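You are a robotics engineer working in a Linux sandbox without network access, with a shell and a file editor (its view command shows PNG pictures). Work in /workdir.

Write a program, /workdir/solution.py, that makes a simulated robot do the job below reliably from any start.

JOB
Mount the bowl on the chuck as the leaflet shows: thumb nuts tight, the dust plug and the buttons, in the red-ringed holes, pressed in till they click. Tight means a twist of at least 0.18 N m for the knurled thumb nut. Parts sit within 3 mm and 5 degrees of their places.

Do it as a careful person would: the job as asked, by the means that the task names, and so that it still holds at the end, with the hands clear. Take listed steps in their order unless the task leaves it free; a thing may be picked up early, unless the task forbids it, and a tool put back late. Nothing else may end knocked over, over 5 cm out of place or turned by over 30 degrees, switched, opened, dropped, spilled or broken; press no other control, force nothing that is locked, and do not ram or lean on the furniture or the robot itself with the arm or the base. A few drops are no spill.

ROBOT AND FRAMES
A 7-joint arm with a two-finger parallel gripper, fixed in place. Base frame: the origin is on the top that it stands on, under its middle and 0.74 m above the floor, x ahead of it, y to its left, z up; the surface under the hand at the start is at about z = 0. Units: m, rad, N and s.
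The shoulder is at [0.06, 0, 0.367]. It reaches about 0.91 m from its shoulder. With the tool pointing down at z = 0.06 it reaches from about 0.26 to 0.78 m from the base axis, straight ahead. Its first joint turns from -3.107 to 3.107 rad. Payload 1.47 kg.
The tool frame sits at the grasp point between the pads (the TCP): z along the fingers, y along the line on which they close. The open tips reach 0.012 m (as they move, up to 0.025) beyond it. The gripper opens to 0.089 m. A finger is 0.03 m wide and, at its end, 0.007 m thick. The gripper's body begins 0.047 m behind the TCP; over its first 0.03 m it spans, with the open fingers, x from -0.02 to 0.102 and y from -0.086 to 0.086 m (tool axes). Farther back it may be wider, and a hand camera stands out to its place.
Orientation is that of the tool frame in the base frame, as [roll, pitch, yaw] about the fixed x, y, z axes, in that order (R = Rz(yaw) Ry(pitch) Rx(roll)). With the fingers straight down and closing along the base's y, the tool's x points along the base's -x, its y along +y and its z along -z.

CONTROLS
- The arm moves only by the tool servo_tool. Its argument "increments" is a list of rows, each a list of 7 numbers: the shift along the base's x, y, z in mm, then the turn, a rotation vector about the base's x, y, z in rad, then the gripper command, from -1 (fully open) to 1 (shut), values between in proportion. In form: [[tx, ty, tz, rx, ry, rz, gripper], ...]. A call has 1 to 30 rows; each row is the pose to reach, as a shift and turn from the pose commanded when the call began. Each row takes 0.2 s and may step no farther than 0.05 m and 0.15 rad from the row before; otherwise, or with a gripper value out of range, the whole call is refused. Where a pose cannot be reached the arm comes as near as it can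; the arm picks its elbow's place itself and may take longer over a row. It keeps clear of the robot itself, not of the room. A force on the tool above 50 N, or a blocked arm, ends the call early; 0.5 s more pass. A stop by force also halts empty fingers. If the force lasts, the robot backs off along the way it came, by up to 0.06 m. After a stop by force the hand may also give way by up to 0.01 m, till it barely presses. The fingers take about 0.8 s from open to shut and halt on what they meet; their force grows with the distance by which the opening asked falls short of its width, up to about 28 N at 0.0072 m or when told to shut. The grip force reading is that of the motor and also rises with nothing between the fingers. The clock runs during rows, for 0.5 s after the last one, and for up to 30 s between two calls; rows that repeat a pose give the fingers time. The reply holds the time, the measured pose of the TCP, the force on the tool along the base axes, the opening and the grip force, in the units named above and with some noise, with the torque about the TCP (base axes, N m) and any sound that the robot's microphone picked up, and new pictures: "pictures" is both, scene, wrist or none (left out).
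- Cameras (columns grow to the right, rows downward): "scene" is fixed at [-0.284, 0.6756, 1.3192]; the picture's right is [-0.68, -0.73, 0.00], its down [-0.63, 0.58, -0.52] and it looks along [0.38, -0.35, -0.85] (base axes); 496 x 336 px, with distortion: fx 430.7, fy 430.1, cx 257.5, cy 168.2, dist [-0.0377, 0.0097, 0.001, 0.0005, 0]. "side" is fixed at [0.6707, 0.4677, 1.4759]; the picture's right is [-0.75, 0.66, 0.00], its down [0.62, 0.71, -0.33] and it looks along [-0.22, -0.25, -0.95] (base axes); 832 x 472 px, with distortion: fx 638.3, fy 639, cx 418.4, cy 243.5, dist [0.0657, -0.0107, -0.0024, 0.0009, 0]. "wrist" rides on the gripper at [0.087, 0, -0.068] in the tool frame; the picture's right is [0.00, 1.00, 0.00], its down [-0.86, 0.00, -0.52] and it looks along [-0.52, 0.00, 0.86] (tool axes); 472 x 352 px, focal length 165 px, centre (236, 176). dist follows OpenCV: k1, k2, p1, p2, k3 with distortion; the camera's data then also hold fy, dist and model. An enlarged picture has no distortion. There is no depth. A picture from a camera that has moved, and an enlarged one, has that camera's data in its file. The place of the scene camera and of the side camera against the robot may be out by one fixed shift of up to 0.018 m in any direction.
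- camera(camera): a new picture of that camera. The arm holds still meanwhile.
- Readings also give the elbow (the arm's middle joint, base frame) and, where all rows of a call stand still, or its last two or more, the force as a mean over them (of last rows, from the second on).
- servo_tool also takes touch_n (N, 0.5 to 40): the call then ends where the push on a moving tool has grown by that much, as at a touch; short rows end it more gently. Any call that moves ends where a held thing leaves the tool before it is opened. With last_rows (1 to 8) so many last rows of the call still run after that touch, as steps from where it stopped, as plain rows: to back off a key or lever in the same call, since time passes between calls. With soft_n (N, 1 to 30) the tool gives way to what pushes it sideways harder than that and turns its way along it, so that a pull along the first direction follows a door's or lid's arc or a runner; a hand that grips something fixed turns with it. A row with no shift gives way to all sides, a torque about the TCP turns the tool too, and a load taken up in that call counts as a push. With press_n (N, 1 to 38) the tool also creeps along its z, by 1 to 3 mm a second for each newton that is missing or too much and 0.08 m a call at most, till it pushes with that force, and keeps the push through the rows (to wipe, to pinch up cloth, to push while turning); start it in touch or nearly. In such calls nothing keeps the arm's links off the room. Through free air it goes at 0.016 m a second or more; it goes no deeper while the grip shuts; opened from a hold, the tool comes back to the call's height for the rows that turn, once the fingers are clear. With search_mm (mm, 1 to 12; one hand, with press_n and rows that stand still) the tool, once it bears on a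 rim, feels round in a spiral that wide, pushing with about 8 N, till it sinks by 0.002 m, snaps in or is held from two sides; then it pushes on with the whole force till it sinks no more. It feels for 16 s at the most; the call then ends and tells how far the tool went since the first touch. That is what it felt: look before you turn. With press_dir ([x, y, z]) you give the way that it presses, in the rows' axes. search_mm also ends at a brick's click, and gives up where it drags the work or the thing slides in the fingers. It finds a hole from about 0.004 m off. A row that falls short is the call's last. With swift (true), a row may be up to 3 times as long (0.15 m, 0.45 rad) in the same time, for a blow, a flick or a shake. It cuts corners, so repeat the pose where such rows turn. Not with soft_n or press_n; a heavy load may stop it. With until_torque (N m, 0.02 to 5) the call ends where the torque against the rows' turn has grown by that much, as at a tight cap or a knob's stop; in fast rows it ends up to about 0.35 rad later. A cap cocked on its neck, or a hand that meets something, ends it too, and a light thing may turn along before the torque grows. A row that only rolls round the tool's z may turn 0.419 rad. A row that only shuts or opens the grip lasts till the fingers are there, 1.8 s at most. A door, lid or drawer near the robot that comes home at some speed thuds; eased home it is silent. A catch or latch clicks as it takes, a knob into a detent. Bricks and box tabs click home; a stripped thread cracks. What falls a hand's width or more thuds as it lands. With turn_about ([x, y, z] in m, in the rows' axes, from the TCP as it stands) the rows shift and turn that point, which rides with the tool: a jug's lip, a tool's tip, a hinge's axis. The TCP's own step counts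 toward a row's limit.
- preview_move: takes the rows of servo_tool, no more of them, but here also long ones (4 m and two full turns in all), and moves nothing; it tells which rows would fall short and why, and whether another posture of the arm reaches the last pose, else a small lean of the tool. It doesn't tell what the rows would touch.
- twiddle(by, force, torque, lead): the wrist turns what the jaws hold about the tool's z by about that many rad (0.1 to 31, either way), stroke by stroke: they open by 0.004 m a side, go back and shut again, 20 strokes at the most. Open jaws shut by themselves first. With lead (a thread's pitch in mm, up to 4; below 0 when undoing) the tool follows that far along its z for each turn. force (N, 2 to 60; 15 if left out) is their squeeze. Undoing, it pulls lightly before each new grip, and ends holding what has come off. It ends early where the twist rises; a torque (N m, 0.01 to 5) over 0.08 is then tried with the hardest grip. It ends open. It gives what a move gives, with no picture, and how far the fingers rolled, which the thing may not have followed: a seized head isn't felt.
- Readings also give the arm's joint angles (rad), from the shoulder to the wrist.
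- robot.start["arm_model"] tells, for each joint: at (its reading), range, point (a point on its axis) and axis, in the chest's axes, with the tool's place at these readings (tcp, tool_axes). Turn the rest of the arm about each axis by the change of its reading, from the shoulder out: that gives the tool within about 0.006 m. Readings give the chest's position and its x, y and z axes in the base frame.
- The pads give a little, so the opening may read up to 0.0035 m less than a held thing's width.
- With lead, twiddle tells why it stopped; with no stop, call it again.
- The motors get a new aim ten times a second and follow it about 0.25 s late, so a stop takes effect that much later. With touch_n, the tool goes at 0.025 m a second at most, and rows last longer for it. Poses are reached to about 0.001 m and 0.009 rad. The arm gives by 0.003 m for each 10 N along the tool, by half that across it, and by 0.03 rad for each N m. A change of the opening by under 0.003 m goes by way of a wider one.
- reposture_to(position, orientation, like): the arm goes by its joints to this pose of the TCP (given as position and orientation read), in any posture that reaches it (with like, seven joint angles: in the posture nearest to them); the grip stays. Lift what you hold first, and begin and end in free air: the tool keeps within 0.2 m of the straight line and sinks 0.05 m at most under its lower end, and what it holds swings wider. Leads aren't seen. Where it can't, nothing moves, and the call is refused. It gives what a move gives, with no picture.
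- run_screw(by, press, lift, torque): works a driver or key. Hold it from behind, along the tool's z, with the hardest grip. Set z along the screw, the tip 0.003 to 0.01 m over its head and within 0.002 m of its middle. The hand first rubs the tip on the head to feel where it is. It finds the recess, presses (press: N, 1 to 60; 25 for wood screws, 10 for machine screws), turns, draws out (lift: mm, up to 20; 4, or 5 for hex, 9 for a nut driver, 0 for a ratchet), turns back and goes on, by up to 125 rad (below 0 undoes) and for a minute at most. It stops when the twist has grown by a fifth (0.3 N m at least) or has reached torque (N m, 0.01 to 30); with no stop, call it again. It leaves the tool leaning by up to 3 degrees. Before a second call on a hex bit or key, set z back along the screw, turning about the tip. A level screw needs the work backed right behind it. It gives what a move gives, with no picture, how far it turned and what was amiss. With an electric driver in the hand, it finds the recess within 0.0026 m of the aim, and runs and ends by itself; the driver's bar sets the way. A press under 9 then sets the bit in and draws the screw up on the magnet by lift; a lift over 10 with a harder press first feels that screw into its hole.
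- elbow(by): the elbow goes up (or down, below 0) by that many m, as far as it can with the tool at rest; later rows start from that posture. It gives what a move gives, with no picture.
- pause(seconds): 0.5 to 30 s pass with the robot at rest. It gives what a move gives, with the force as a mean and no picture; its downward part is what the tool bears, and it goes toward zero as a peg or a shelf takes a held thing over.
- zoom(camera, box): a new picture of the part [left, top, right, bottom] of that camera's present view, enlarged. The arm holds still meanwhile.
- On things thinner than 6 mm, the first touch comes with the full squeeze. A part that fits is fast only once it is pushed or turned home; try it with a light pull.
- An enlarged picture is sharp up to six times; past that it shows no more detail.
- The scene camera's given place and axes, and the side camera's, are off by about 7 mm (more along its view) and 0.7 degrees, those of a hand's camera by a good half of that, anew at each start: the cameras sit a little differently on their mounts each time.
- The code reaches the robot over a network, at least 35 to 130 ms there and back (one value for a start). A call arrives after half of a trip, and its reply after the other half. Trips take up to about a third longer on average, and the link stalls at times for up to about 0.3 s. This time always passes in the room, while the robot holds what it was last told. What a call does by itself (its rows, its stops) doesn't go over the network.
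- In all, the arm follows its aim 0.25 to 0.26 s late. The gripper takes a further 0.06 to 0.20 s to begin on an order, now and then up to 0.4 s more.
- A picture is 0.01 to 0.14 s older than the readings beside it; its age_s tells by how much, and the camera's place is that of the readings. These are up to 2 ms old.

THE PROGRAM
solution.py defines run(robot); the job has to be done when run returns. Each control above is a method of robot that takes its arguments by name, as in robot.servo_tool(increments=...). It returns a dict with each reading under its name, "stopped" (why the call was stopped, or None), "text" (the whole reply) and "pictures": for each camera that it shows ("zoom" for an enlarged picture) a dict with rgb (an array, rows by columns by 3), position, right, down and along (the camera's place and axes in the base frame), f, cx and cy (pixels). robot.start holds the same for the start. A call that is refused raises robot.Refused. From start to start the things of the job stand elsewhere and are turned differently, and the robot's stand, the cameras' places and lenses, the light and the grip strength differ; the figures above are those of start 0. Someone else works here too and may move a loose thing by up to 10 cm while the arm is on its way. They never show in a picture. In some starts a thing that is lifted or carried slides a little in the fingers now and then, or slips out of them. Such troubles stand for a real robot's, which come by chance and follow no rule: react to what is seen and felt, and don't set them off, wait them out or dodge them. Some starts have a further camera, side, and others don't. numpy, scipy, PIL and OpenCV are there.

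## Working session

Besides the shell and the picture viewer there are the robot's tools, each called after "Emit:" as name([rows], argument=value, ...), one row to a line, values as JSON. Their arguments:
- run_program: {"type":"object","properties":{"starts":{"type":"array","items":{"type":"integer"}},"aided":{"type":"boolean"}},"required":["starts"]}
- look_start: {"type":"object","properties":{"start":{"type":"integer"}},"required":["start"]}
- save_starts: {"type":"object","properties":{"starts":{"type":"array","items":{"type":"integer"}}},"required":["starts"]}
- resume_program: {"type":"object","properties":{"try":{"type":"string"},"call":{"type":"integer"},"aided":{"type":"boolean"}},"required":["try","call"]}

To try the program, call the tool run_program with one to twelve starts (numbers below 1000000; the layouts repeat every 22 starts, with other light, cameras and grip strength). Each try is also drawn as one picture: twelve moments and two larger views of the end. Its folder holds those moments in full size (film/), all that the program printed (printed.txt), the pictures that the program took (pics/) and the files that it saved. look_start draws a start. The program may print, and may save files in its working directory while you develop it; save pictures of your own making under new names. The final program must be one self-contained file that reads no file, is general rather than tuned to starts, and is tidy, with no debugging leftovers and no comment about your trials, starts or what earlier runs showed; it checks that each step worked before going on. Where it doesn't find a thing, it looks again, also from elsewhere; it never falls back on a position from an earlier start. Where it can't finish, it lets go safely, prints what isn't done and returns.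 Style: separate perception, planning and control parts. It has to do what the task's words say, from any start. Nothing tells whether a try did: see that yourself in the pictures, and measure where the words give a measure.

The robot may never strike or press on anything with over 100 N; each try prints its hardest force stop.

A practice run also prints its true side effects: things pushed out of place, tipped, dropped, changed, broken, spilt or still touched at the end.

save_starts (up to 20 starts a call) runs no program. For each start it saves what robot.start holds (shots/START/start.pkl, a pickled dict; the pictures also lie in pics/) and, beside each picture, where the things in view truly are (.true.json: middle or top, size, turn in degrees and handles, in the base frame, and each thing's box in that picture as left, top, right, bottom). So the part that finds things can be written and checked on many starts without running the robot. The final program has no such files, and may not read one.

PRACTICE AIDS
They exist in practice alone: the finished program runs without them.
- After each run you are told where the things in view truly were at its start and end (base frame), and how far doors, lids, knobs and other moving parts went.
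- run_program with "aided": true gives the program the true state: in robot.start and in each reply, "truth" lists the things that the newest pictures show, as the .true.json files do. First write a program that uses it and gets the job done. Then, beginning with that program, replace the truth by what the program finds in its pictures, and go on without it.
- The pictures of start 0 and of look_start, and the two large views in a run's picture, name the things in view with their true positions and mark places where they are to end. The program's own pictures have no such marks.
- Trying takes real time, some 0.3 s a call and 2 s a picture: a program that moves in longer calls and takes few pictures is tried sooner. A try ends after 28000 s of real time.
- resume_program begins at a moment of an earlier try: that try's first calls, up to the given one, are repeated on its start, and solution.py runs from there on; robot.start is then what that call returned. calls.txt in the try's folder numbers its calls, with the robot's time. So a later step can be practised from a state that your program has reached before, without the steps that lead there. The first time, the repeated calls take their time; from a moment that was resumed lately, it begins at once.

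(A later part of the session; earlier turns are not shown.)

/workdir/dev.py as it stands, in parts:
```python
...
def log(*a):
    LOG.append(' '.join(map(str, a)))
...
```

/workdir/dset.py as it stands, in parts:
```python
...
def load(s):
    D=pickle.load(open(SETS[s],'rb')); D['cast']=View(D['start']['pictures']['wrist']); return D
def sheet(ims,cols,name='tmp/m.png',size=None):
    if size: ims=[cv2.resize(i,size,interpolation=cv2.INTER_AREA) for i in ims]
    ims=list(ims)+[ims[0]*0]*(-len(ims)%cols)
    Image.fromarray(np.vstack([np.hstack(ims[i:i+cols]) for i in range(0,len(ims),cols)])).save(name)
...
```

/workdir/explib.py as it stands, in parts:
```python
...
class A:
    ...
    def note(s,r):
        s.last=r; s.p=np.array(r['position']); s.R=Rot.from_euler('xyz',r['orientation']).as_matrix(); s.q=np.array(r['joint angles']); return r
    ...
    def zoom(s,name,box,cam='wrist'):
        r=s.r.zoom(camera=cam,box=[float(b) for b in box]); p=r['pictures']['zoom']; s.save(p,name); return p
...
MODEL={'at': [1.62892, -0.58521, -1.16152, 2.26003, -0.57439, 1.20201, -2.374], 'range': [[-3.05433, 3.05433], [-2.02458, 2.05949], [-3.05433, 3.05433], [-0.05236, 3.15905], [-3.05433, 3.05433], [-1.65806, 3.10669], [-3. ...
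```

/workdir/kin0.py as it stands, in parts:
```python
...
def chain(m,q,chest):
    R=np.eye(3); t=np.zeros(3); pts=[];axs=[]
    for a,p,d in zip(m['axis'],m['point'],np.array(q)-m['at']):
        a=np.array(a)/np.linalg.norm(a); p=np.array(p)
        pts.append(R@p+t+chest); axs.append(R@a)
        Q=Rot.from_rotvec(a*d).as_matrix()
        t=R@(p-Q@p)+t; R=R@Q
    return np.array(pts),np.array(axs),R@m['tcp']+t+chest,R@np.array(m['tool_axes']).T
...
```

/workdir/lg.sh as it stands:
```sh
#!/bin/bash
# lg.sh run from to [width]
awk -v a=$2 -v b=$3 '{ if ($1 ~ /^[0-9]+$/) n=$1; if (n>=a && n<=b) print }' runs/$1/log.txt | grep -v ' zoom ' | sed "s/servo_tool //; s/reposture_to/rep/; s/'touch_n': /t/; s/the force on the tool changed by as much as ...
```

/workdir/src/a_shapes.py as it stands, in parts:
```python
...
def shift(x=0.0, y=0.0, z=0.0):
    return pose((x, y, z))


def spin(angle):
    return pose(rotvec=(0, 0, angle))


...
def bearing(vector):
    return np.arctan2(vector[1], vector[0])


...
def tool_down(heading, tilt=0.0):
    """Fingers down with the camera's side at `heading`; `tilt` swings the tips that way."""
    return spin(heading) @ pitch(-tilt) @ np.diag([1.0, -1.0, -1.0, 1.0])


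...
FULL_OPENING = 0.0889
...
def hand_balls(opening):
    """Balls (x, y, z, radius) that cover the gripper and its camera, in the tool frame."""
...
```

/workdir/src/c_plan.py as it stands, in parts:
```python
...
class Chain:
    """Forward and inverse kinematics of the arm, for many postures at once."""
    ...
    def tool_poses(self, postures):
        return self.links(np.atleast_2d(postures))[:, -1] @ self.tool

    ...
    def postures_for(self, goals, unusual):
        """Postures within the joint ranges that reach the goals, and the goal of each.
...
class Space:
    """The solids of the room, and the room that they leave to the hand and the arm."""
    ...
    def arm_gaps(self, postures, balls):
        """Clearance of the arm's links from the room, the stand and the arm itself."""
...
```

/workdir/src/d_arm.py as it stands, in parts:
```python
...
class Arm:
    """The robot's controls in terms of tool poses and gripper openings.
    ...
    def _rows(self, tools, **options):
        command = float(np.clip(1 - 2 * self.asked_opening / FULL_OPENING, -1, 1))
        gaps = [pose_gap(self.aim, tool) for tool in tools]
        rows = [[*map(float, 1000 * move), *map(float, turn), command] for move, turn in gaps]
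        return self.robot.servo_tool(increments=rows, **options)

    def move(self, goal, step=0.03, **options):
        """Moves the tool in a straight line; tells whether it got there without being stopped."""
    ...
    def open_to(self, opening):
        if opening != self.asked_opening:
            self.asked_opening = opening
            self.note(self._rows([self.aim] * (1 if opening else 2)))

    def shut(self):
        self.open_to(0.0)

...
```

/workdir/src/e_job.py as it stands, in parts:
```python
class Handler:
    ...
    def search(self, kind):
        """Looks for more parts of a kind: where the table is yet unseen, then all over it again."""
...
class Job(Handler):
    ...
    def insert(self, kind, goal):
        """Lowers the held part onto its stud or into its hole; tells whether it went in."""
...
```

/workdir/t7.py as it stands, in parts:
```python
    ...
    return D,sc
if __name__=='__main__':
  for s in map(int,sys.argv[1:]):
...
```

```bash
cd /workdir && grep -hE "insert|top excess|coverage|rings|twiddle" runs/021_start[12]/log.txt | sed "s/ M \[[^]]*\]//; s/array//g; s/{'by[^}]*}//" | cut -c1-200; ./lg.sh 021_start1 255 268
```

```text
   insert dust plug True calls 2 off [-0.4 -0.2  0.1]
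   coverage 0.92
   insert jaw True calls 2 off [ 0.2 -0.3  0.3]
   rings [([-0.4,  0.4]), ([-0.5,  0.1])]
   insert jaw True calls 3 off [-0.1 -0.7  0.2]
   rings [([0.1, 0.4]), ([-0.1, -0. ])]
   insert jaw True calls 3 off [ 0.  -0.4 -1.1]
   rings [([-0.8,  0.1]), ([ 0.2, -0.2])]
   insert jaw True calls 3 off [ 0.7  1.2 -1.2]
   rings [([-1.1, -1. ]), ([ 0.5, -1.3])]
   insert thumb nut True calls 2 off [0.2 0.  8.8]
239 450s twiddle  -> [0.3764, -0.0799, 0.1332] F [-0.01, -0.02, 0.06] w 39.2  {'fingers rolled': 18.151, 'strokes': 7}
240 510s twiddle  -> [0.3757, -0.0799, 0.1302] F [0.09, -0.1, 0.15] w 39.8  {'fingers rolled': 15.708, 'strokes': 6}
241 553s twiddle  -> [0.3759, -0.08, 0.1292] F [0.18, 0.12, -0.11] w 39.8 the twist at the wrist rose to the torque asked for {'fingers rolled': 4.276, 'strokes': 5}
   top excess 0.1
   coverage 0.64
   insert thumb nut True calls 2 off [-0.1 -0.1  5.9]
302 697s twiddle  -> [0.3293, -0.0339, 0.1306] F [0.08, -0.02, 0.06] w 39.8  {'fingers rolled': 17.802, 'strokes': 7}
303 757s twiddle  -> [0.3301, -0.0338, 0.1272] F [-0.09, -0.14, 0.18] w 39.8  {'fingers rolled': 15.708, 'strokes': 6}
304 817s twiddle  -> [0.33, -0.0344, 0.1243] F [0.04, 0.11, -0.06] w 39.8  {'fingers rolled': 7.138, 'strokes': 7}
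305 871s twiddle  -> [0.33, -0.0339, 0.1236] F [-0.01, -0.02, 0.0] w 39.3 the twist at the wrist rose to the torque asked for {'fingers rolled': 9.442, 'strokes': 6}
   top excess 0.0
   coverage 0.47
   insert thumb nut True calls 2 off [ 0.3 -0.1  7.6]
345 985s twiddle  -> [0.284, -0.0802, 0.132] F [0.13, 0.14, -0.15] w 39.1  {'fingers rolled': 19.024, 'strokes': 7}
346 1044s twiddle  -> [0.2838, -0.0795, 0.1289] F [0.05, 0.04, -0.02] w 39.1  {'fingers rolled': 16.057, 'strokes': 6}
347 1088s twiddle  -> [0.2838, -0.0797, 0.1279] F [0.08, -0.02, 0.02] w 39.1 the twist at the wrist rose to the torque asked for {'fingers rolled': 3.752, 'strokes': 5}
   top excess 0.0
   coverage 0.81
   insert dust plug True calls 2 off [-0.1 -0.4 -0. ]
   coverage 0.93
   insert jaw True calls 2 off [-0.2  0.7  0.2]
   rings [None, ([-0.6,  0.4])]
   rings [([-0.8,  0.4]), ([-0.8,  0.1])]
   insert jaw True calls 3 off [-0.6 -0.1  0.1]
   rings [([-0.9, -0.6]), ([-0.3, -0.7])]
   insert jaw True calls 2 off [-0.1 -0.1  0. ]
   rings [([-1. , -0.2]), ([-0.7, -0.4])]
   insert jaw True calls 2 off [ 0.8 -0.1  0.4]
   rings [([-0.7, -0.2]), ([-0.2, -0.3])]
   insert thumb nut True calls 2 off [0.7 0.9 9.3]
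210 377s twiddle  -> [0.2799, -0.2263, 0.1346] F [0.05, -0.16, -0.06] w 39.1  {'fingers rolled': 19.199, 'strokes': 7}
211 436s twiddle  -> [0.2795, -0.2259, 0.1327] F [0.11, -0.04, -0.27] w 40.1  {'fingers rolled': 15.708, 'strokes': 6}
212 508s twiddle  -> [0.2801, -0.2268, 0.1299] F [0.16, 0.02, -0.09] w 40.1 the twist at the wrist rose to the torque asked for {'fingers rolled': 10.123, 'strokes': 8}
   top excess 0.1
   coverage 0.82
   insert thumb nut True calls 2 off [-0.2  0.3  6.3]
241 611s twiddle  -> [0.3262, -0.1802, 0.1299] F [0.08, 0.05, 0.19] w 38.9  {'fingers rolled': 18.5, 'strokes': 7}
242 670s twiddle  -> [0.3249, -0.1798, 0.1265] F [0.16, 0.06, -0.37] w 39.6  {'fingers rolled': 15.708, 'strokes': 6}
243 708s twiddle  -> [0.3259, -0.1796, 0.1245] F [-0.15, -0.11, -0.08] w 38.8 the twist at the wrist rose to the torque asked for {'fingers rolled': 4.73, 'strokes': 4}
   top excess 0.1
   coverage 0.80
   insert thumb nut True calls 2 off [ 0.8 -0.2  6.5]
273 813s twiddle  -> [0.2799, -0.1343, 0.1317] F [-0.07, 0.03, -0.13] w 38.5  {'fingers rolled': 17.802, 'strokes': 7}
274 873s twiddle  -> [0.2797, -0.1339, 0.1286] F [0.1, 0.0, -0.21] w 38.5  {'fingers rolled': 15.708, 'strokes': 6}
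275 937s twiddle  -> [0.2804, -0.1334, 0.1272] F [-0.1, 0.13, 0.04] w 38.5  {'fingers rolled': 7.837, 'strokes': 6}
276 966s twiddle  -> [0.2802, -0.1343, 0.1263] F [-0.18, 0.04, 0.03] w 38.5 the twist at the wrist rose to the torque asked for {'fingers rolled': 2.112, 'strokes': 4}
   top excess -0.1
   coverage 0.81
   insert thumb nut True calls 2 off [-0.  -0.4  6.4]
305 1072s twiddle  -> [0.2339, -0.1803, 0.1306] F [-0.13, 0.11, -0.22] w 39.8  {'fingers rolled': 19.024, 'strokes': 7}
306 1132s twiddle  -> [0.234, -0.1802, 0.128] F [-0.18, 0.02, 0.12] w 39.8  {'fingers rolled': 15.708, 'strokes': 6}
307 1198s twiddle  -> [0.234, -0.1802, 0.1264] F [0.22, 0.2, -0.07] w 39.8  {'fingers rolled': 7.313, 'strokes': 8}
308 1269s twiddle  -> [0.2343, -0.1804, 0.1236] F [0.05, 0.18, 0.16] w 39.7  {'fingers rolled': 17.802, 'strokes': 7}
309 1293s twiddle  -> [0.234, -0.1805, 0.1232] F [0.25, -0.21, -0.05] w 38.6 the twist at the wrist rose to the torque asked for {'fingers rolled': 0.75, 'strokes': 2}
   top excess 0.2
   coverage 0.82
   rings [([-0.8,  0.6]), ([-0.8,  0.4])]
   rings [None, ([-0.3, -0.5])]
   rings [([-0.5, -0.5]), ([ 0.2, -0.7])]
   rings [([-1. , -0.5]), None]
   rings [([-0.8,  0.1]), ([-0.6, -0.1])]
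   rings [([-0.6,  0.1]), ([-0.2,  0. ])]
255 572s rep [-0.47  0.66 -0.    1.57  0.    0.91 -2.56] -> [0.6089,-0.2793,0.1699] F [-0.3,0.2,0.1] w 88.9  
== take thumb nut upright [ 0.6247 -0.3106]
258 576s rep [-0.5   0.84 -0.    1.41  0.    0.89 -1.03] -> [0.6247,-0.3108,0.1243] F [1.1,0.0,0.1] w 88.9  
   way: ends seated cost 0.1 tilt 0.00 open 16 goal [ 0.6247 -0.3106  0.03  ]
259 577s (1,[0.0,0.0,0.0],0.06) -> [0.6245,-0.3106,0.124] F [0.06,-0.02,-0.03] w 42.2  
261 580s (2,[0.0,-0.0,-53.8],0.06,{t5}) -> [0.6251,-0.3115,0.0701] F [-0.3,-0.2,-0.4] w 42.2  
262 582s (8,[0.0,0.0,-40.0],0.06,{t4}) -> [0.6252,-0.3112,0.0298] F [0.4,-0.1,0.0] w 42.2  
263 583s (2,[0.0,0.0,0.0],1.0) -> [0.6251,-0.3111,0.0296] F [-0.17,0.41,0.25] w 25.4  
264 585s (8,[0.0,0.0,40.0],1.0) -> [0.625,-0.3107,0.0699] F [0.5,-0.6,-0.4] w 21.6  
265 586s (6,[0.0,0.0,60.5],1.0) -> [0.6262,-0.3112,0.0841] F [0.6,0.0,0.1] w 0.1 row 3: the held thing left the tool; the commanded pose is now t 
!! setback: the thumb nut is not in the fingers thumb nut upright [ 0.6247 -0.3106]
266 588s (5,[0.0,0.0,45.9],1.0) -> [0.6251,-0.3105,0.1295] F [-0.1,0.2,-0.5] w 0.1  
267 590s (1,[0.0,0.0,0.0],-1.0) -> [0.6255,-0.3109,0.1292] F [-0.24,0.0,0.04] w 88.6  
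268 592s rep [-0.62  0.65 -0.    1.43  0.    1.06 -1.46] -> [0.5737,-0.3696,0.2218] F [0.5,-0.2,1.0] w 88.6  
```

```bash
cd /workdir && head -c 600 explib.py; ls runs/021_start1/pics | tail -3; grep ' zoom ' runs/021_start1/log.txt | awk '{printf "%s ",$1}' | tail -c 420; echo; ls runs/021_start1/pics | wc -l; sed -n '112,118p' runs/021_start7/calls.txt
```

```text
import numpy as np, pickle, cv2
from PIL import Image
from scipy.spatial.transform import Rotation as Rot
np.set_printoptions(precision=4,suppress=True,linewidth=150)
def Rdown(yaw, pitch=0.0):
    return Rot.from_euler('z',yaw).as_matrix()@Rot.from_euler('y',pitch).as_matrix()@np.diag([-1.,1,-1])
def gcmd(w): return float(np.clip(1-2*w/0.0889,-1,1))
class A:
    def __init__(s,robot,g=-1):
        s.r=robot; s.g=g; s.m=robot.start.get('arm_model',MODEL); s.note(robot.start)
    def note(s,r):
        s.last=r; s.p=np.array(r['position']); s.R=Rot.from_euler('xyz',r['orientation']).as_matrix()583_zoom.png
587_zoom.json
587_zoom.png
269 271 272 274 275 278 282 284 285 287 288 291 299 315 317 318 320 321 323 326 327 330 331 334 342 357 359 360 363 364 368 372 374 375 378 379 382 384 385 387 388 391 395 397 398 401 402 405 407 408 410 411 414 418 420 421 424 425 429 433 435 436 439 440 443 445 446 448 449 452 456 458 459 462 463 466 468 469 471 472 475 479 481 482 485 486 489 491 492 494 495 498 502 504 505 508 509 513 517 519 520 523 524 528 532 
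386
112 168.7 s servo_tool
113 170.2 s reposture_to
114 172.6 s reposture_to
```

```bash
cd /workdir && cat > pics.py <<'E'
import sys,glob,re
from dset import *
def zoomfiles(run):
    calls=[int(l.split()[0]) for l in open(f'runs/{run}/log.txt') if ' zoom ' in l[:12]]
    files=sorted(glob.glob(f'runs/{run}/pics/*_zoom.png'),key=lambda f:int(f.split('/')[-1].split('_')[0]))
    assert len(calls)==len(files),(len(calls),len(files))
    return dict(zip(calls,files))
if __name__=='__main__':
    Z=zoomfiles(sys.argv[1]); ims=[]
    for c in map(int,sys.argv[2:]):
        im=np.array(Image.open(Z[c]).convert('RGB')); cv2.putText(im,str(c),(5,22),0,.7,(0,255,0),2); ims.append(im)
    sheet(ims,4,size=(378,282))
E
python pics.py 021_start1 272 275 278 318 321 375 379 402
cat > solution.py <<'E'
exec(open('/workdir/explib.py').read()) if False else None
E
cat src/[a-d]_*.py > solution.py; python - <<'E' >> solution.py
import sys; sys.path.insert(0,'/workdir')
from explib import MODEL
print('MODEL =',repr(MODEL))
print('''
np.set_printoptions(precision=2,suppress=True,linewidth=200)
def run(robot):
    st=dict(robot.start); st['arm_model']=MODEL; 
    class R:
        start=st; Refused=robot.Refused
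        def __getattr__(s,n): return getattr(robot,n)
    a=Arm(R()); a.asked_opening=0; q0=a.posture.copy(); T0=a.tool.copy()
    def go(tag,T,like=None):
        k={} if like is None else {'like':list(map(float,like))}
        try:
            r=a.note(robot.reposture_to(position=T[:3,3].tolist(),orientation=Rotation.from_matrix(T[:3,:3]).as_euler('xyz').tolist(),**k)); print(tag,'ok',a.posture,a.tool[:3,3]); return True
        except robot.Refused as e: print(tag,'REFUSED',str(e)[:40],like); return False
    print(q0,T0[:3,3],np.arccos(-T0[2,2]))
    go('same',T0,q0)
    for tag,T in (('same pose usual',T0),('down',shift(*T0[:3,3])@tool_down(bearing(T0[:,0]))),('aside',shift(0.0,-0.05,-0.03)@T0),('tilt',shift(*T0[:3,3])@tool_down(bearing(T0[:,0]),.25))):
        q,_=a.chain.postures_for([T],False)
        if len(q) and go(tag,T,q[0]): go('  back',T0,q0)
    for q in ([-1.16,.12,.52,2.61,1.0,-.26,.4],[-1.16,.12,.52,2.61,1.47,.2,-.09],[-1.2,.15,.25,2.55,.7,0,0],[-1.3,.2,0,2.5,0,.2,0],[-1.3,.3,0,2.3,0,.5,0],[-1.3,.3,0,2.3,0,.5,2]):
        q=np.array(q); T=a.chain.tool_poses(q)[0]
        if go('q z%.2f'%T[2,3],T,q): go('  back',T0,q0)
''')
E
```

```text
(no output)
```

View /workdir/tmp/m.png

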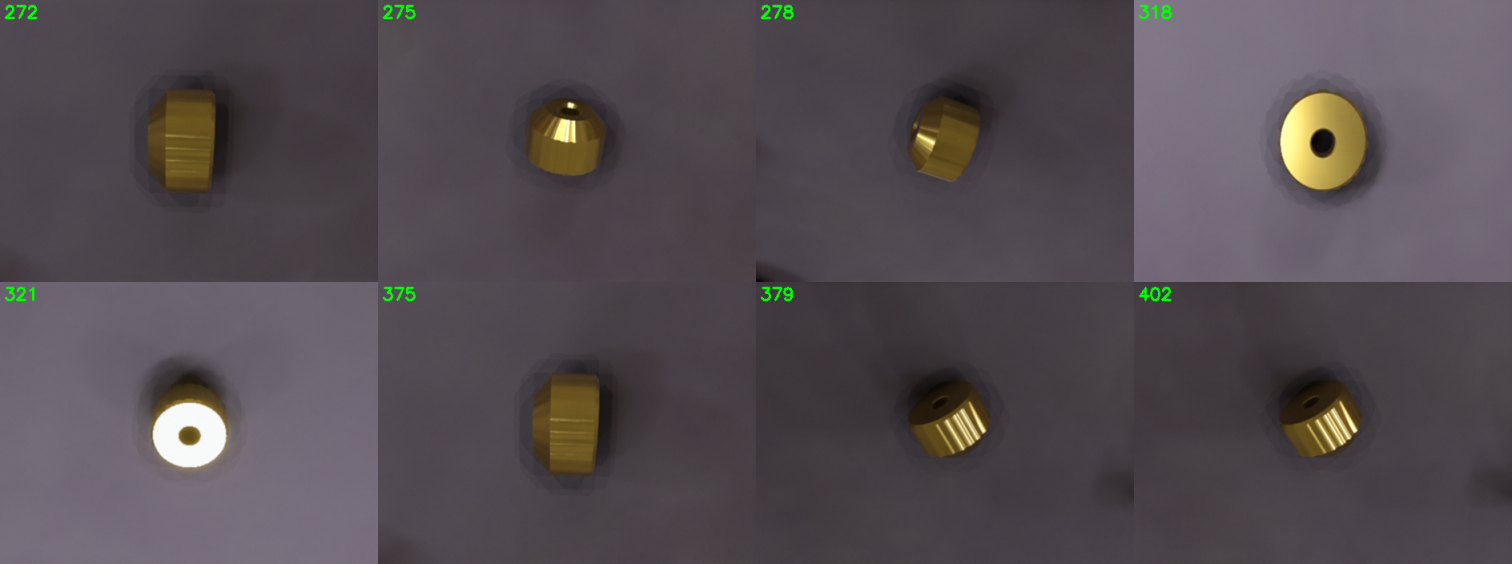

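Emit:
resume_program(try="021_start7", call=114)

```text
start 7: the program ran to its end; ended at 186 s after 15 calls; force stops 0; side effects: bj button3 is still touched; picture: runs/022_start7/film.png
truly, at the start (base frame, m): bowl jaw middle [0.178, 0.312, 0.005], turned 28.0 degrees; bowl jaw middle [0.158, 0.497, 0.005], turned 158.0 degrees; bowl jaw middle [0.365, 0.357, 0.005], turned -1.0 degrees; bowl jaw middle [0.456, 0.553, 0.005], turned -98.0 degrees; upturned cherry bowl middle [0.564, -0.326, 0.035], turned -117.0 degrees; red dust plug middle [0.216, -0.064, 0.013], turned 153.0 degrees; knurled thumb nut middle [0.451, 0.174, 0.009], turned 9.0 degrees; rubber button middle [0.065, -0.313, 0.015], turned 77.0 degrees; rubber button middle [0.396, -0.277, 0.015], turned 81.0 degrees; knurled thumb nut middle [0.465, -0.07, 0.009], turned 25.0 degrees; rubber button middle [0.435, -0.183, 0.015], turned -145.0 degrees; rubber button middle [0.213, -0.008, 0.015], turned -137.0 degrees; knurled thumb nut middle [0.387, 0.226, 0.009], turned -91.0 degrees; rubber button middle [0.137, -0.233, 0.015], turned -48.0 degrees; rubber button middle [0.36, -0.113, 0.015], turned 164.0 degrees; knurled thumb nut middle [0.548, 0.015, 0.009], turned 83.0 degrees
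truly, at the end (base frame, m): bowl jaw middle [0.178, 0.312, 0.005], turned 28.0 degrees; bowl jaw middle [0.158, 0.497, 0.005], turned 158.0 degrees; bowl jaw middle [0.365, 0.357, 0.005], turned -1.0 degrees; bowl jaw middle [0.456, 0.553, 0.005], turned -98.0 degrees; upturned cherry bowl middle [0.564, -0.326, 0.035], turned -117.0 degrees; red dust plug middle [0.216, -0.064, 0.013], turned 153.0 degrees; knurled thumb nut middle [0.561, -0.141, 0.009], turned -22.0 degrees; rubber button middle [0.065, -0.313, 0.015], turned 77.0 degrees; rubber button middle [0.396, -0.277, 0.015], turned 81.0 degrees; knurled thumb nut middle [0.465, -0.07, 0.009], turned 25.0 degrees; rubber button middle [0.435, -0.183, 0.015], turned -145.0 degrees; rubber button middle [0.319, -0.338, 0.146], turned -105.0 degrees; knurled thumb nut middle [0.387, 0.226, 0.009], turned -91.0 degrees; rubber button middle [0.137, -0.233, 0.015], turned -48.0 degrees; rubber button middle [0.36, -0.113, 0.015], turned 164.0 degrees; knurled thumb nut middle [0.548, 0.015, 0.009], turned 83.0 degrees
[-1.15  0.12  0.52  2.6   1.5  -0.26 -0.12] [ 0.31 -0.34  0.17] 0.4876212844528776
same ok [-1.15  0.13  0.52  2.6   1.5  -0.26 -0.12] [ 0.31 -0.34  0.17]
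same pose usual ok [-0.64  0.1  -0.01  2.64  1.36 -0.2   0.04] [ 0.31 -0.34  0.17]
  back ok [-1.07  0.12  0.43  2.61  1.47 -0.25 -0.08] [ 0.31 -0.34  0.17]
down REFUSED it found no way there; nothing moved [-0.94  0.1   0.    2.43 -0.    0.62  1.2 ]
aside REFUSED it found no way there; nothing moved [-0.73  0.25 -0.27  2.66 -0.08 -0.25  1.2 ]
tilt REFUSED it found no way there; nothing moved [-0.85  0.08 -0.02  2.48 -0.46  0.56  1.66]
q z0.20 ok [-1.13  0.12  0.49  2.61  0.99 -0.26  0.41] [ 0.36 -0.36  0.2 ]
  back ok [-1.11  0.12  0.48  2.61  1.47 -0.25 -0.08] [ 0.31 -0.34  0.17]
q z0.14 ok [-1.13  0.12  0.48  2.61  1.47  0.2  -0.09] [ 0.38 -0.25  0.14]
  back ok [-1.07  0.12  0.43  2.59  1.52 -0.24 -0.14] [ 0.31 -0.34  0.17]
q z0.17 ok [-1.16  0.15  0.21  2.54  0.71  0.01 -0.01] [ 0.3  -0.41  0.17]
  back ok [-1.1   0.12  0.46  2.61  1.48 -0.24 -0.1 ] [ 0.31 -0.34  0.17]
q z0.15 REFUSED it found no way there; nothing moved [-1.3  0.2  0.   2.5  0.   0.2  0. ]
q z0.13 REFUSED it found no way there; nothing moved [-1.3  0.3  0.   2.3  0.   0.5  0. ]
q z0.13 REFUSED it found no way there; nothing moved [-1.3  0.3  0.   2.3  0.   0.5  2. ]
```

```bash
cd /workdir && cat > t10.py <<'E'
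from dset import *
import re
D=load(7); ch=Chain(D['start'])
def feat(a,b):
    Q=np.linspace(a,b,21); T=ch.tool_poses(Q); w=T[:,:3,3]
    tilt=np.arccos(np.clip(-T[:,2,2],-1,1))
    S=Space(ch,[],[]); S.FAR=.3
    return np.r_[np.linalg.norm(w-np.linspace(w[0],w[-1],21),axis=1).max(), min(w[0,2],w[-1,2])-w[:,2].min(), w[:,2].min(), tilt[0],tilt[-1],tilt.max(), np.abs(b-a).max(), np.abs(b-a)[4], S.arm_gaps(Q,hand_balls(.018)).min()]
q0=np.array([-1.15,.12,.52,2.6,1.5,-.26,-.12])
print('stray sink zmin tilt0 tilt1 tiltmax dq dq5 gap')
for tag,q in (('ok',[-.64,.1,0,2.64,1.36,-.2,.04]),('no',[-.94,.1,0,2.43,0,.62,1.2]),('no',[-.73,.25,-.27,2.66,-.08,-.25,1.2]),('no',[-.85,.08,0,2.48,-.46,.56,1.66]),('ok',[-1.16,.12,.52,2.61,1.,-.26,.4]),('ok',[-1.16,.12,.52,2.61,1.47,.2,-.09]),('ok',[-1.2,.15,.25,2.55,.7,0,0]),('no',[-1.3,.2,0,2.5,0,.2,0]),('no',[-1.3,.3,0,2.3,0,.5,0])):
    print(tag,np.round(feat(q0,np.array(q)),3))
F=[]
for f in glob.glob('runs/02[01]_*/log.txt'):
    prev=None; held=False
    for l in open(f):
        m=re.search(r'reposture_to \[([^\]]*)\].* w ([0-9.]+)',l)
        if m:
            q=np.array(m[1].split(),float)
            if prev is not None: F.append(np.r_[feat(prev,q),float(m[2])])
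            prev=q
F=np.array(F); print(len(F)); 
for k in (0,1,5,6,7): print(k,np.round(F[F[:,k].argmax()],2))
H=F[F[:,-1]<60]; print('held',len(H))
for k in (0,1,5,6,7): print(k,np.round(H[H[:,k].argmax()],2))
E
python t10.py
```

```text
stray sink zmin tilt0 tilt1 tiltmax dq dq5 gap
ok [0.001 0.    0.17  0.492 0.483 0.492 0.52  0.14  0.108]
no [0.074 0.    0.17  0.492 0.008 0.502 1.5   1.5   0.108]
no [0.031 0.    0.143 0.492 0.491 0.54  1.58  1.58  0.108]
no [0.086 0.001 0.169 0.492 0.248 0.51  1.96  1.96  0.108]
ok [0.004 0.    0.173 0.492 0.586 0.586 0.52  0.5   0.108]
ok [0.007 0.    0.139 0.492 0.48  0.492 0.46  0.03  0.106]
ok [0.014 0.    0.173 0.492 0.448 0.507 0.8   0.8   0.108]
no [0.05  0.    0.146 0.492 0.242 0.506 1.5   1.5   0.108]
no [0.077 0.    0.135 0.492 0.042 0.5   1.5   1.5   0.108]
365
0 [ 0.11  0.    0.13  0.    0.    0.    1.49  0.    0.09 24.8 ]
1 [ 0.09  0.02  0.3   0.15  0.86  0.87  1.52  1.16  0.02 88.8 ]
5 [ 0.05  0.    0.37  0.93  0.73  1.01  1.21  0.73  0.03 88.8 ]
6 [ 0.04  0.    0.16  0.35  0.35  0.35  5.47  0.31  0.1  88.7 ]
7 [ 0.08  0.01  0.16  0.35  0.47  0.47  1.52  1.52  0.07 88.7 ]
held 37
0 [ 0.11  0.    0.13  0.    0.    0.    1.49  0.    0.09 24.8 ]
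1 [ 0.04  0.01  0.15  0.25  0.49  0.49  1.46  1.46  0.03 18.5 ]
5 [ 0.04  0.01  0.15  0.25  0.49  0.49  1.46  1.46  0.03 18.5 ]
6 [ 0.1   0.    0.12  0.    0.    0.    4.3   0.    0.08 30.  ]
7 [ 0.04  0.01  0.15  0.25  0.49  0.49  1.46  1.46  0.03 18.5 ]
```

```bash
cd /workdir && python - <<'E'
s=open('solution.py').read()
s=s[:s.index("    go('same',T0,q0)")]+'''
    def leg(tag,q,back=True):
        q=np.array(q,float); T=a.chain.tool_poses(q)[0]; ok=go(tag,T,q)
        if ok and back:
            try: a.note(robot.reposture_to(position=T0[:3,3].tolist(),orientation=Rotation.from_matrix(T0[:3,:3]).as_euler('xyz').tolist(),like=q0.tolist()))
            except robot.Refused: print('  back refused')
        return ok
    e=np.eye(7); G=np.array([-1.3,.3,0,2.3,0,.5,0])
    leg('q7+3',q0+3*e[6]); leg('q5-1',q0-e[4]); leg('q5-1.4',q0-1.4*e[4]); leg('q5-2',q0-2*e[4]); leg('q5+1.4',q0+1.4*e[4])
    for f in (.6,.8,.9): leg('part %.1f'%f,q0+f*(G-q0))
    leg('half',(q0+G)/2,False); leg('rest',G,False)
    T=a.chain.tool_poses(G)[0]; go('nolike',T)
    leg('back',q0,False); leg('half',(q0+a.posture)/2,False); leg('back',q0,False)
    a.aim=a.tool; a.open_to(FULL_OPENING); leg('empty',G)
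'''
open('solution.py','w').write(s)
E
```

```text
(no output)
```

Emit:
resume_program(try="021_start7", call=114)

```text
start 7: the program ran to its end; ended at 186 s after 18 calls; force stops 0; side effects: none; picture: runs/023_start7/film.png
truly, at the start (base frame, m): bowl jaw middle [0.178, 0.312, 0.005], turned 28.0 degrees; bowl jaw middle [0.158, 0.497, 0.005], turned 158.0 degrees; bowl jaw middle [0.365, 0.357, 0.005], turned -1.0 degrees; bowl jaw middle [0.456, 0.553, 0.005], turned -98.0 degrees; upturned cherry bowl middle [0.564, -0.326, 0.035], turned -117.0 degrees; red dust plug middle [0.216, -0.064, 0.013], turned 153.0 degrees; knurled thumb nut middle [0.451, 0.174, 0.009], turned 9.0 degrees; rubber button middle [0.065, -0.313, 0.015], turned 77.0 degrees; rubber button middle [0.396, -0.277, 0.015], turned 81.0 degrees; knurled thumb nut middle [0.465, -0.07, 0.009], turned 25.0 degrees; rubber button middle [0.435, -0.183, 0.015], turned -145.0 degrees; rubber button middle [0.213, -0.008, 0.015], turned -137.0 degrees; knurled thumb nut middle [0.387, 0.226, 0.009], turned -91.0 degrees; rubber button middle [0.137, -0.233, 0.015], turned -48.0 degrees; rubber button middle [0.36, -0.113, 0.015], turned 164.0 degrees; knurled thumb nut middle [0.548, 0.015, 0.009], turned 83.0 degrees
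truly, at the end (base frame, m): bowl jaw middle [0.178, 0.312, 0.005], turned 28.0 degrees; bowl jaw middle [0.158, 0.497, 0.005], turned 158.0 degrees; bowl jaw middle [0.365, 0.357, 0.005], turned -1.0 degrees; bowl jaw middle [0.456, 0.553, 0.005], turned -98.0 degrees; upturned cherry bowl middle [0.564, -0.326, 0.035], turned -117.0 degrees; red dust plug middle [0.216, -0.064, 0.013], turned 153.0 degrees; knurled thumb nut middle [0.561, -0.141, 0.009], turned -22.0 degrees; rubber button middle [0.065, -0.313, 0.015], turned 77.0 degrees; rubber button middle [0.396, -0.277, 0.015], turned 81.0 degrees; knurled thumb nut middle [0.465, -0.07, 0.009], turned 25.0 degrees; rubber button middle [0.435, -0.183, 0.015], turned -145.0 degrees; rubber button middle [0.158, -0.458, 0.009], turned -26.0 degrees; knurled thumb nut middle [0.387, 0.226, 0.009], turned -91.0 degrees; rubber button middle [0.137, -0.233, 0.015], turned -48.0 degrees; rubber button middle [0.36, -0.113, 0.015], turned 164.0 degrees; knurled thumb nut middle [0.548, 0.015, 0.009], turned 83.0 degrees
[-1.15  0.12  0.52  2.6   1.5  -0.26 -0.12] [ 0.31 -0.34  0.17] 0.4876212844528776
q7+3 REFUSED it found no way there; nothing moved [-1.15  0.12  0.52  2.6   1.5  -0.26  2.88]
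q5-1 REFUSED it found no way there; nothing moved [-1.15  0.12  0.52  2.6   0.5  -0.26 -0.12]
q5-1.4 REFUSED it found no way there; nothing moved [-1.15  0.12  0.52  2.6   0.1  -0.26 -0.12]
q5-2 REFUSED it found no way there; nothing moved [-1.15  0.12  0.52  2.6  -0.5  -0.26 -0.12]
q5+1.4 ok [-1.27  0.13  0.67  2.61  2.77 -0.26  0.04] [ 0.27 -0.18  0.12]
  back refused
part 0.6 REFUSED it found no way there; nothing moved [-1.24  0.23  0.21  2.42  0.6   0.2  -0.05]
part 0.8 REFUSED it found no way there; nothing moved [-1.27  0.26  0.1   2.36  0.3   0.35 -0.02]
part 0.9 REFUSED it found no way there; nothing moved [-1.29  0.28  0.05  2.33  0.15  0.42 -0.01]
half REFUSED it found no way there; nothing moved [-1.23  0.21  0.26  2.45  0.75  0.12 -0.06]
rest REFUSED it found no way there; nothing moved [-1.3  0.3  0.   2.3  0.   0.5  0. ]
nolike REFUSED it found no way there; nothing moved None
back REFUSED it found no way there; nothing moved [-1.15  0.12  0.52  2.6   1.5  -0.26 -0.12]
half ok [-1.16  0.13  0.53  2.58  2.21 -0.26 -0.14] [ 0.27 -0.27  0.14]
back ok [-1.02  0.12  0.38  2.59  1.54 -0.24 -0.15] [ 0.31 -0.34  0.17]
empty ok [-1.26  0.3  -0.04  2.3   0.02  0.5  -0.02] [ 0.18 -0.45  0.14]
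```

```bash
cd /workdir && cat > t10.py <<'E'
from dset import *
import re
D=load(7); ch=Chain(D['start'])
def feat(a,b):
    Q=np.linspace(a,b,41); T=ch.tool_poses(Q); R=T[:,:3,:3]
    up=np.arccos(np.clip((R@R[0].T)[:,2,2],-1,1))
    d=R[0].T@(T[1,:3,3]-T[0,:3,3]); 
    return np.r_[up.max(),up[-1],np.arccos(np.clip(R[:,:,2]@R[0,:,2],-1,1)).max(),d/np.linalg.norm(d),np.linalg.norm(T[-1,:3,3]-T[0,:3,3]), T[-1,2,3]-T[0,2,3]]
q0=np.array([-1.15,.12,.52,2.6,1.5,-.26,-.12]); e=np.eye(7); G=np.array([-1.3,.3,0,2.3,0,.5,0]); q1=np.array([-1.27,.13,.67,2.61,2.77,-.26,.04]); h=np.array([-1.16,.13,.53,2.58,2.21,-.26,-.14])
print('upmax upend zaxis dir(3) dist dz')
for tag,a,q in (('ok',q0,[-.64,.1,0,2.64,1.36,-.2,.04]),('no',q0,[-.94,.1,0,2.43,0,.62,1.2]),('no',q0,[-.73,.25,-.27,2.66,-.08,-.25,1.2]),('no',q0,[-.85,.08,0,2.48,-.46,.56,1.66]),('ok',q0,[-1.16,.12,.52,2.61,1.,-.26,.4]),('ok',q0,[-1.16,.12,.52,2.61,1.47,.2,-.09]),('ok',q0,[-1.2,.15,.25,2.55,.7,0,0]),('no',q0,[-1.3,.2,0,2.5,0,.2,0]),('no',q0,G),('no',q0,q0+3*e[6]),('no',q0,q0-e[4]),('ok',q0,q1),('no',q1,q0),('no',q1,(q0+G)/2),('ok',q1,h),('ok',h,q0),('ok',np.array([-0.88,0.05,1.04,2.68,2.93,-0.68,-0.18]),q0)):
    print(tag,np.round(feat(a,np.array(q)),2))
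F=[]
for f in glob.glob('runs/02[01]_*/log.txt'):
    prev=None
    for l in open(f):
        m=re.search(r'reposture_to \[([^\]]*)\].* w ([0-9.]+)',l)
        if m:
            q=np.array(m[1].split(),float)
            if prev is not None and float(m[2])<60: F.append(np.r_[feat(prev,q),float(m[2])])
            prev=q
F=np.array(F); print(np.round(F[np.argsort(-F[:,0])[:5]],2))
E
python t10.py
```

```text
upmax upend zaxis dir(3) dist dz
ok [ 0.01  0.01  0.01 -0.29  0.61  0.74  0.   -0.  ]
no [ 0.5   0.5   0.5  -0.16 -0.96  0.22  0.   -0.  ]
no [ 0.05  0.01  0.05  0.85 -0.4   0.35  0.06 -0.03]
no [ 0.42  0.42  0.42 -0.19 -0.97  0.15  0.01 -0.  ]
ok [ 0.12  0.12  0.12  0.17 -0.99  0.02  0.06  0.02]
ok [ 0.42  0.42  0.46 -0.95 -0.09  0.3   0.11 -0.03]
ok [ 0.11  0.11  0.1   0.68 -0.66  0.32  0.07  0.  ]
no [ 0.41  0.41  0.26  0.77 -0.54  0.33  0.17 -0.03]
no [ 0.47  0.47  0.45  0.4  -0.81  0.42  0.17 -0.04]
no [ 0.98  0.98  0.   -1.   -0.04  0.    0.    0.  ]
no [ 0.41  0.41  0.25  0.11 -0.99 -0.    0.13  0.05]
ok [ 0.55  0.55  0.33 -0.23  0.97  0.    0.17 -0.05]
no [ 0.55  0.55  0.33 -0.05 -1.   -0.01  0.17  0.05]
no [ 0.49  0.49  0.29 -0.32 -0.95  0.08  0.25  0.05]
ok [ 0.29  0.29  0.17 -0.13 -0.99 -0.01  0.09  0.02]
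ok [ 0.3   0.3   0.17  0.2  -0.98 -0.01  0.09  0.04]
ok [ 0.41  0.41  0.54 -0.02 -0.99  0.1   0.34  0.01]
[[ 0.41  0.41  0.53 -0.   -0.99  0.11  0.34  0.01 18.5 ]
 [ 0.05  0.01  0.68 -0.28  0.95 -0.12  0.31  0.05 29.9 ]
 [ 0.03  0.03  0.14  0.92 -0.39  0.1   0.27 -0.   30.1 ]
 [ 0.02  0.02  0.17  0.89 -0.45 -0.    0.34  0.05 30.1 ]
 [ 0.02  0.02  0.02  0.34 -0.94 -0.02  0.33  0.   25.6 ]]/workdir/t10.py:8: RuntimeWarning: invalid value encountered in divide
  return np.r_[up.max(),up[-1],np.arccos(np.clip(R[:,:,2]@R[0,:,2],-1,1)).max(),d/np.linalg.norm(d),np.linalg.norm(T[-1,:3,3]-T[0,:3,3]), T[-1,2,3]-T[0,2,3]]
```

```bash
cd /workdir && python - <<'E'
s=open('solution.py').read()
s=s[:s.index("    a=Arm(R())")]+'''
    a=Arm(R()); a.asked_opening=0; K="joints allow a turn about the tool's z of"
    z0=a.tool[2,3]; c=a.tool[:3,3].copy()
    def nut():
        r=robot.zoom(camera='wrist',box=[150,100,320,230])
        return [(t['centre'][2],t['yaw'],t['tilt']) for t in r['truth'] if 'nut' in t['name'] and np.linalg.norm(np.array(t['centre'])-c)<.04]
    def roll(by,step=.4,**o):
        n=int(abs(by)/step)+1; T=a.aim; y0=a.posture[6]
        cmd=float(np.clip(1-2*a.asked_opening/FULL_OPENING,-1,1))
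        rows=[[0,0,0,*map(float,Rotation.from_rotvec([0,0,-by*i/n]).as_rotvec()),cmd] for i in range(1,n+1)]
        r=a.note(robot.servo_tool(increments=rows,**o)); a.aim=a.tool if r['stopped'] else shift(*T[:3,3])@spin(-by)@shift(*-T[:3,3])@T
        return r,a.posture[6]-y0
    def show(tag,r,d): print(tag,'%.0fs'%r['clock'],'d%.2f'%d,'z%.1f'%(1e3*(a.tool[2,3]-z0)),np.round(1e3*(a.tool[:2,3]-c[:2]),1),'F',r['force'],'Mz',r['moment'][2],'w%.1f'%(1e3*a.opening),r['grip_force'],(r['stopped'] or '')[:45],r.get('heard',''),nut())
    print(a.posture,nut())
    for k in range(12):
        r,d=roll(min(2.7-a.posture[6],5.2),until_torque=.1); show('stroke',r,d)
        if r['stopped']: break
        z=a.tool[2,3]; a.open_to(.034); r,d=roll(-2.6-a.posture[6])
        a.move(shift(z=z-.0012-a.aim[2,3])@a.aim); a.open_to(.022); a.note(a._rows([a.aim]))
    if a.posture[6]>1.5: a.open_to(.034); roll(-3)
    a.shut()
    for tq in (.25,.25): 
        r,d=roll(1.0,.04,until_torque=tq); show('slow%.2f'%tq,r,d); r=robot.pause(seconds=.5); print('   rest',r['moment'])
        a.open_to(.034); a.shut()
    r,d=roll(-.5,.02,until_torque=.18); show('undo.18',r,d); a.open_to(.034); a.shut()
    for tq in (.4,.7,1.2):
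        r,d=roll(.6,.04,until_torque=tq); show('slow%.2f'%tq,r,d); a.open_to(.034); a.shut()
'''
open('solution.py','w').write(s)
E
```

```text
(no output)
```

Emit:
resume_program(try="021_start2", call=209, aided=true)

```text
start 2: the program ran to its end; ended at 460 s after 86 calls; force stops 0; side effects: bj nut0 is still touched; picture: runs/024_start2/film.png
truly, at the start (base frame, m): bowl jaw middle [0.227, 0.09, 0.005], turned -21.0 degrees; bowl jaw middle [0.212, 0.271, 0.005], turned -150.0 degrees; bowl jaw middle [0.389, 0.083, 0.005], turned -92.0 degrees; bowl jaw middle [0.401, 0.313, 0.005], turned -177.0 degrees; upturned cherry bowl middle [0.388, -0.52, 0.035], turned -85.0 degrees; red dust plug middle [0.385, -0.272, 0.02], turned 43.0 degrees; knurled thumb nut middle [0.42, -0.085, 0.009], turned 160.0 degrees; rubber button middle [0.258, -0.465, 0.015], turned -7.0 degrees; rubber button middle [0.188, -0.327, 0.015], turned 140.0 degrees; knurled thumb nut middle [0.457, -0.374, 0.009], turned -151.0 degrees; rubber button middle [0.375, -0.337, 0.015], turned -109.0 degrees; rubber button middle [0.215, -0.659, 0.015], turned -75.0 degrees; knurled thumb nut middle [0.521, -0.356, 0.009], turned 76.0 degrees; rubber button middle [0.374, -0.404, 0.015], turned -78.0 degrees; rubber button middle [0.026, -0.457, 0.015], turned 10.0 degrees; knurled thumb nut middle [0.583, -0.424, 0.009], turned 139.0 degrees
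truly, at the end (base frame, m): bowl jaw middle [0.28, -0.249, 0.093], turned 180.0 degrees; bowl jaw middle [0.28, -0.111, 0.093], turned 0.0 degrees; bowl jaw middle [0.349, -0.181, 0.093], turned -91.0 degrees; bowl jaw middle [0.211, -0.18, 0.093], turned 90.0 degrees; upturned cherry bowl middle [0.388, -0.52, 0.035], turned -85.0 degrees; red dust plug middle [0.28, -0.18, 0.088], turned 13.0 degrees; knurled thumb nut middle [0.28, -0.226, 0.107], turned -110.0 degrees; rubber button middle [0.258, -0.465, 0.015], turned -7.0 degrees; rubber button middle [0.188, -0.327, 0.015], turned 140.0 degrees; knurled thumb nut middle [0.457, -0.374, 0.009], turned -151.0 degrees; rubber button middle [0.375, -0.337, 0.015], turned -109.0 degrees; rubber button middle [0.215, -0.659, 0.015], turned -75.0 degrees; knurled thumb nut middle [0.521, -0.356, 0.009], turned 76.0 degrees; rubber button middle [0.374, -0.404, 0.015], turned -78.0 degrees; rubber button middle [0.026, -0.457, 0.015], turned 10.0 degrees; knurled thumb nut middle [0.583, -0.424, 0.009], turned 139.0 degrees
[-0.77 -0.09 -0.04  2.8  -0.01  0.43 -0.79] [(0.116, 115.0, 1)]
stroke 317s d3.45 z-0.4 [-0.8  0.4] F [-1.4, 2.3, -0.5] Mz 0.01 w25.8 28.0   [(0.115, -86.0, 3)]
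stroke 329s d5.15 z-2.2 [0.3 0.3] F [3.2, 0.2, 0.1] Mz -0.01 w25.4 12.8   [(0.112, -24.0, 0)]
stroke 340s d5.14 z-3.7 [0.5 0.1] F [3.9, 2.4, -0.8] Mz 0.01 w26.1 13.6   [(0.111, 39.0, 0)]
stroke 351s d5.14 z-5.3 [0.3 0.2] F [1.6, 2.1, 0.3] Mz 0.03 w26.1 13.2   [(0.111, 101.0, 0)]
stroke 362s d5.15 z-7.1 [0.8 0.2] F [5.9, 1.4, -0.5] Mz 0.01 w26.3 13.0   [(0.11, 163.0, 0)]
stroke 374s d5.16 z-9.1 [0.5 0.4] F [3.1, 1.2, -0.2] Mz 0.02 w25.9 12.8   [(0.109, -135.0, 0)]
stroke 385s d5.15 z-11.5 [0.1 0.3] F [3.3, 1.5, 0.1] Mz 0.05 w26.0 13.0   [(0.108, -72.0, 0)]
stroke 396s d5.18 z-13.3 [0.2 0.3] F [2.2, 1.1, 0.7] Mz 0.05 w25.8 13.5   [(0.107, -8.0, 0)]
stroke 406s d1.56 z-14.5 [-0.3  0.4] F [0.6, 1.6, 0.5] Mz -0.02 w25.6 13.0 stopped in row 6: the torque grew by the amou  [(0.107, -84.0, 0)]
slow0.25 416s d0.73 z-14.6 [-0.6  0.7] F [0.7, -0.6, -1.0] Mz 0.01 w25.6 27.4 stopped in row 20: the torque grew by the amo  [(0.107, -104.0, 0)]
   rest [-0.11, 0.03, -0.08]
slow0.25 430s d0.98 z-14.7 [-0.1  0.6] F [-0.1, -0.3, -0.8] Mz 0.15 w25.8 27.5   [(0.107, -108.0, 0)]
   rest [0.02, -0.01, 0.04]
undo.18 436s d-0.02 z-14.7 [-0.1  0.5] F [-0.1, -0.9, -0.2] Mz 0.06 w25.5 27.4 stopped in row 3: the torque grew by the amou  [(0.107, -107.0, 0)]
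slow0.40 444s d0.58 z-14.6 [-0.2  0.4] F [-0.5, 0.3, -0.6] Mz 0.18 w25.8 28.4   [(0.107, -108.0, 0)]
slow0.70 451s d0.60 z-14.7 [-0.3  0.4] F [-0.9, -0.6, 0.2] Mz 0.16 w25.6 28.0   [(0.107, -109.0, 0)]
slow1.20 457s d0.61 z-14.7 [0.2 0.4] F [2.8, -0.6, -1.3] Mz 0.04 w26.2 27.4   [(0.107, -110.0, 0)]
```

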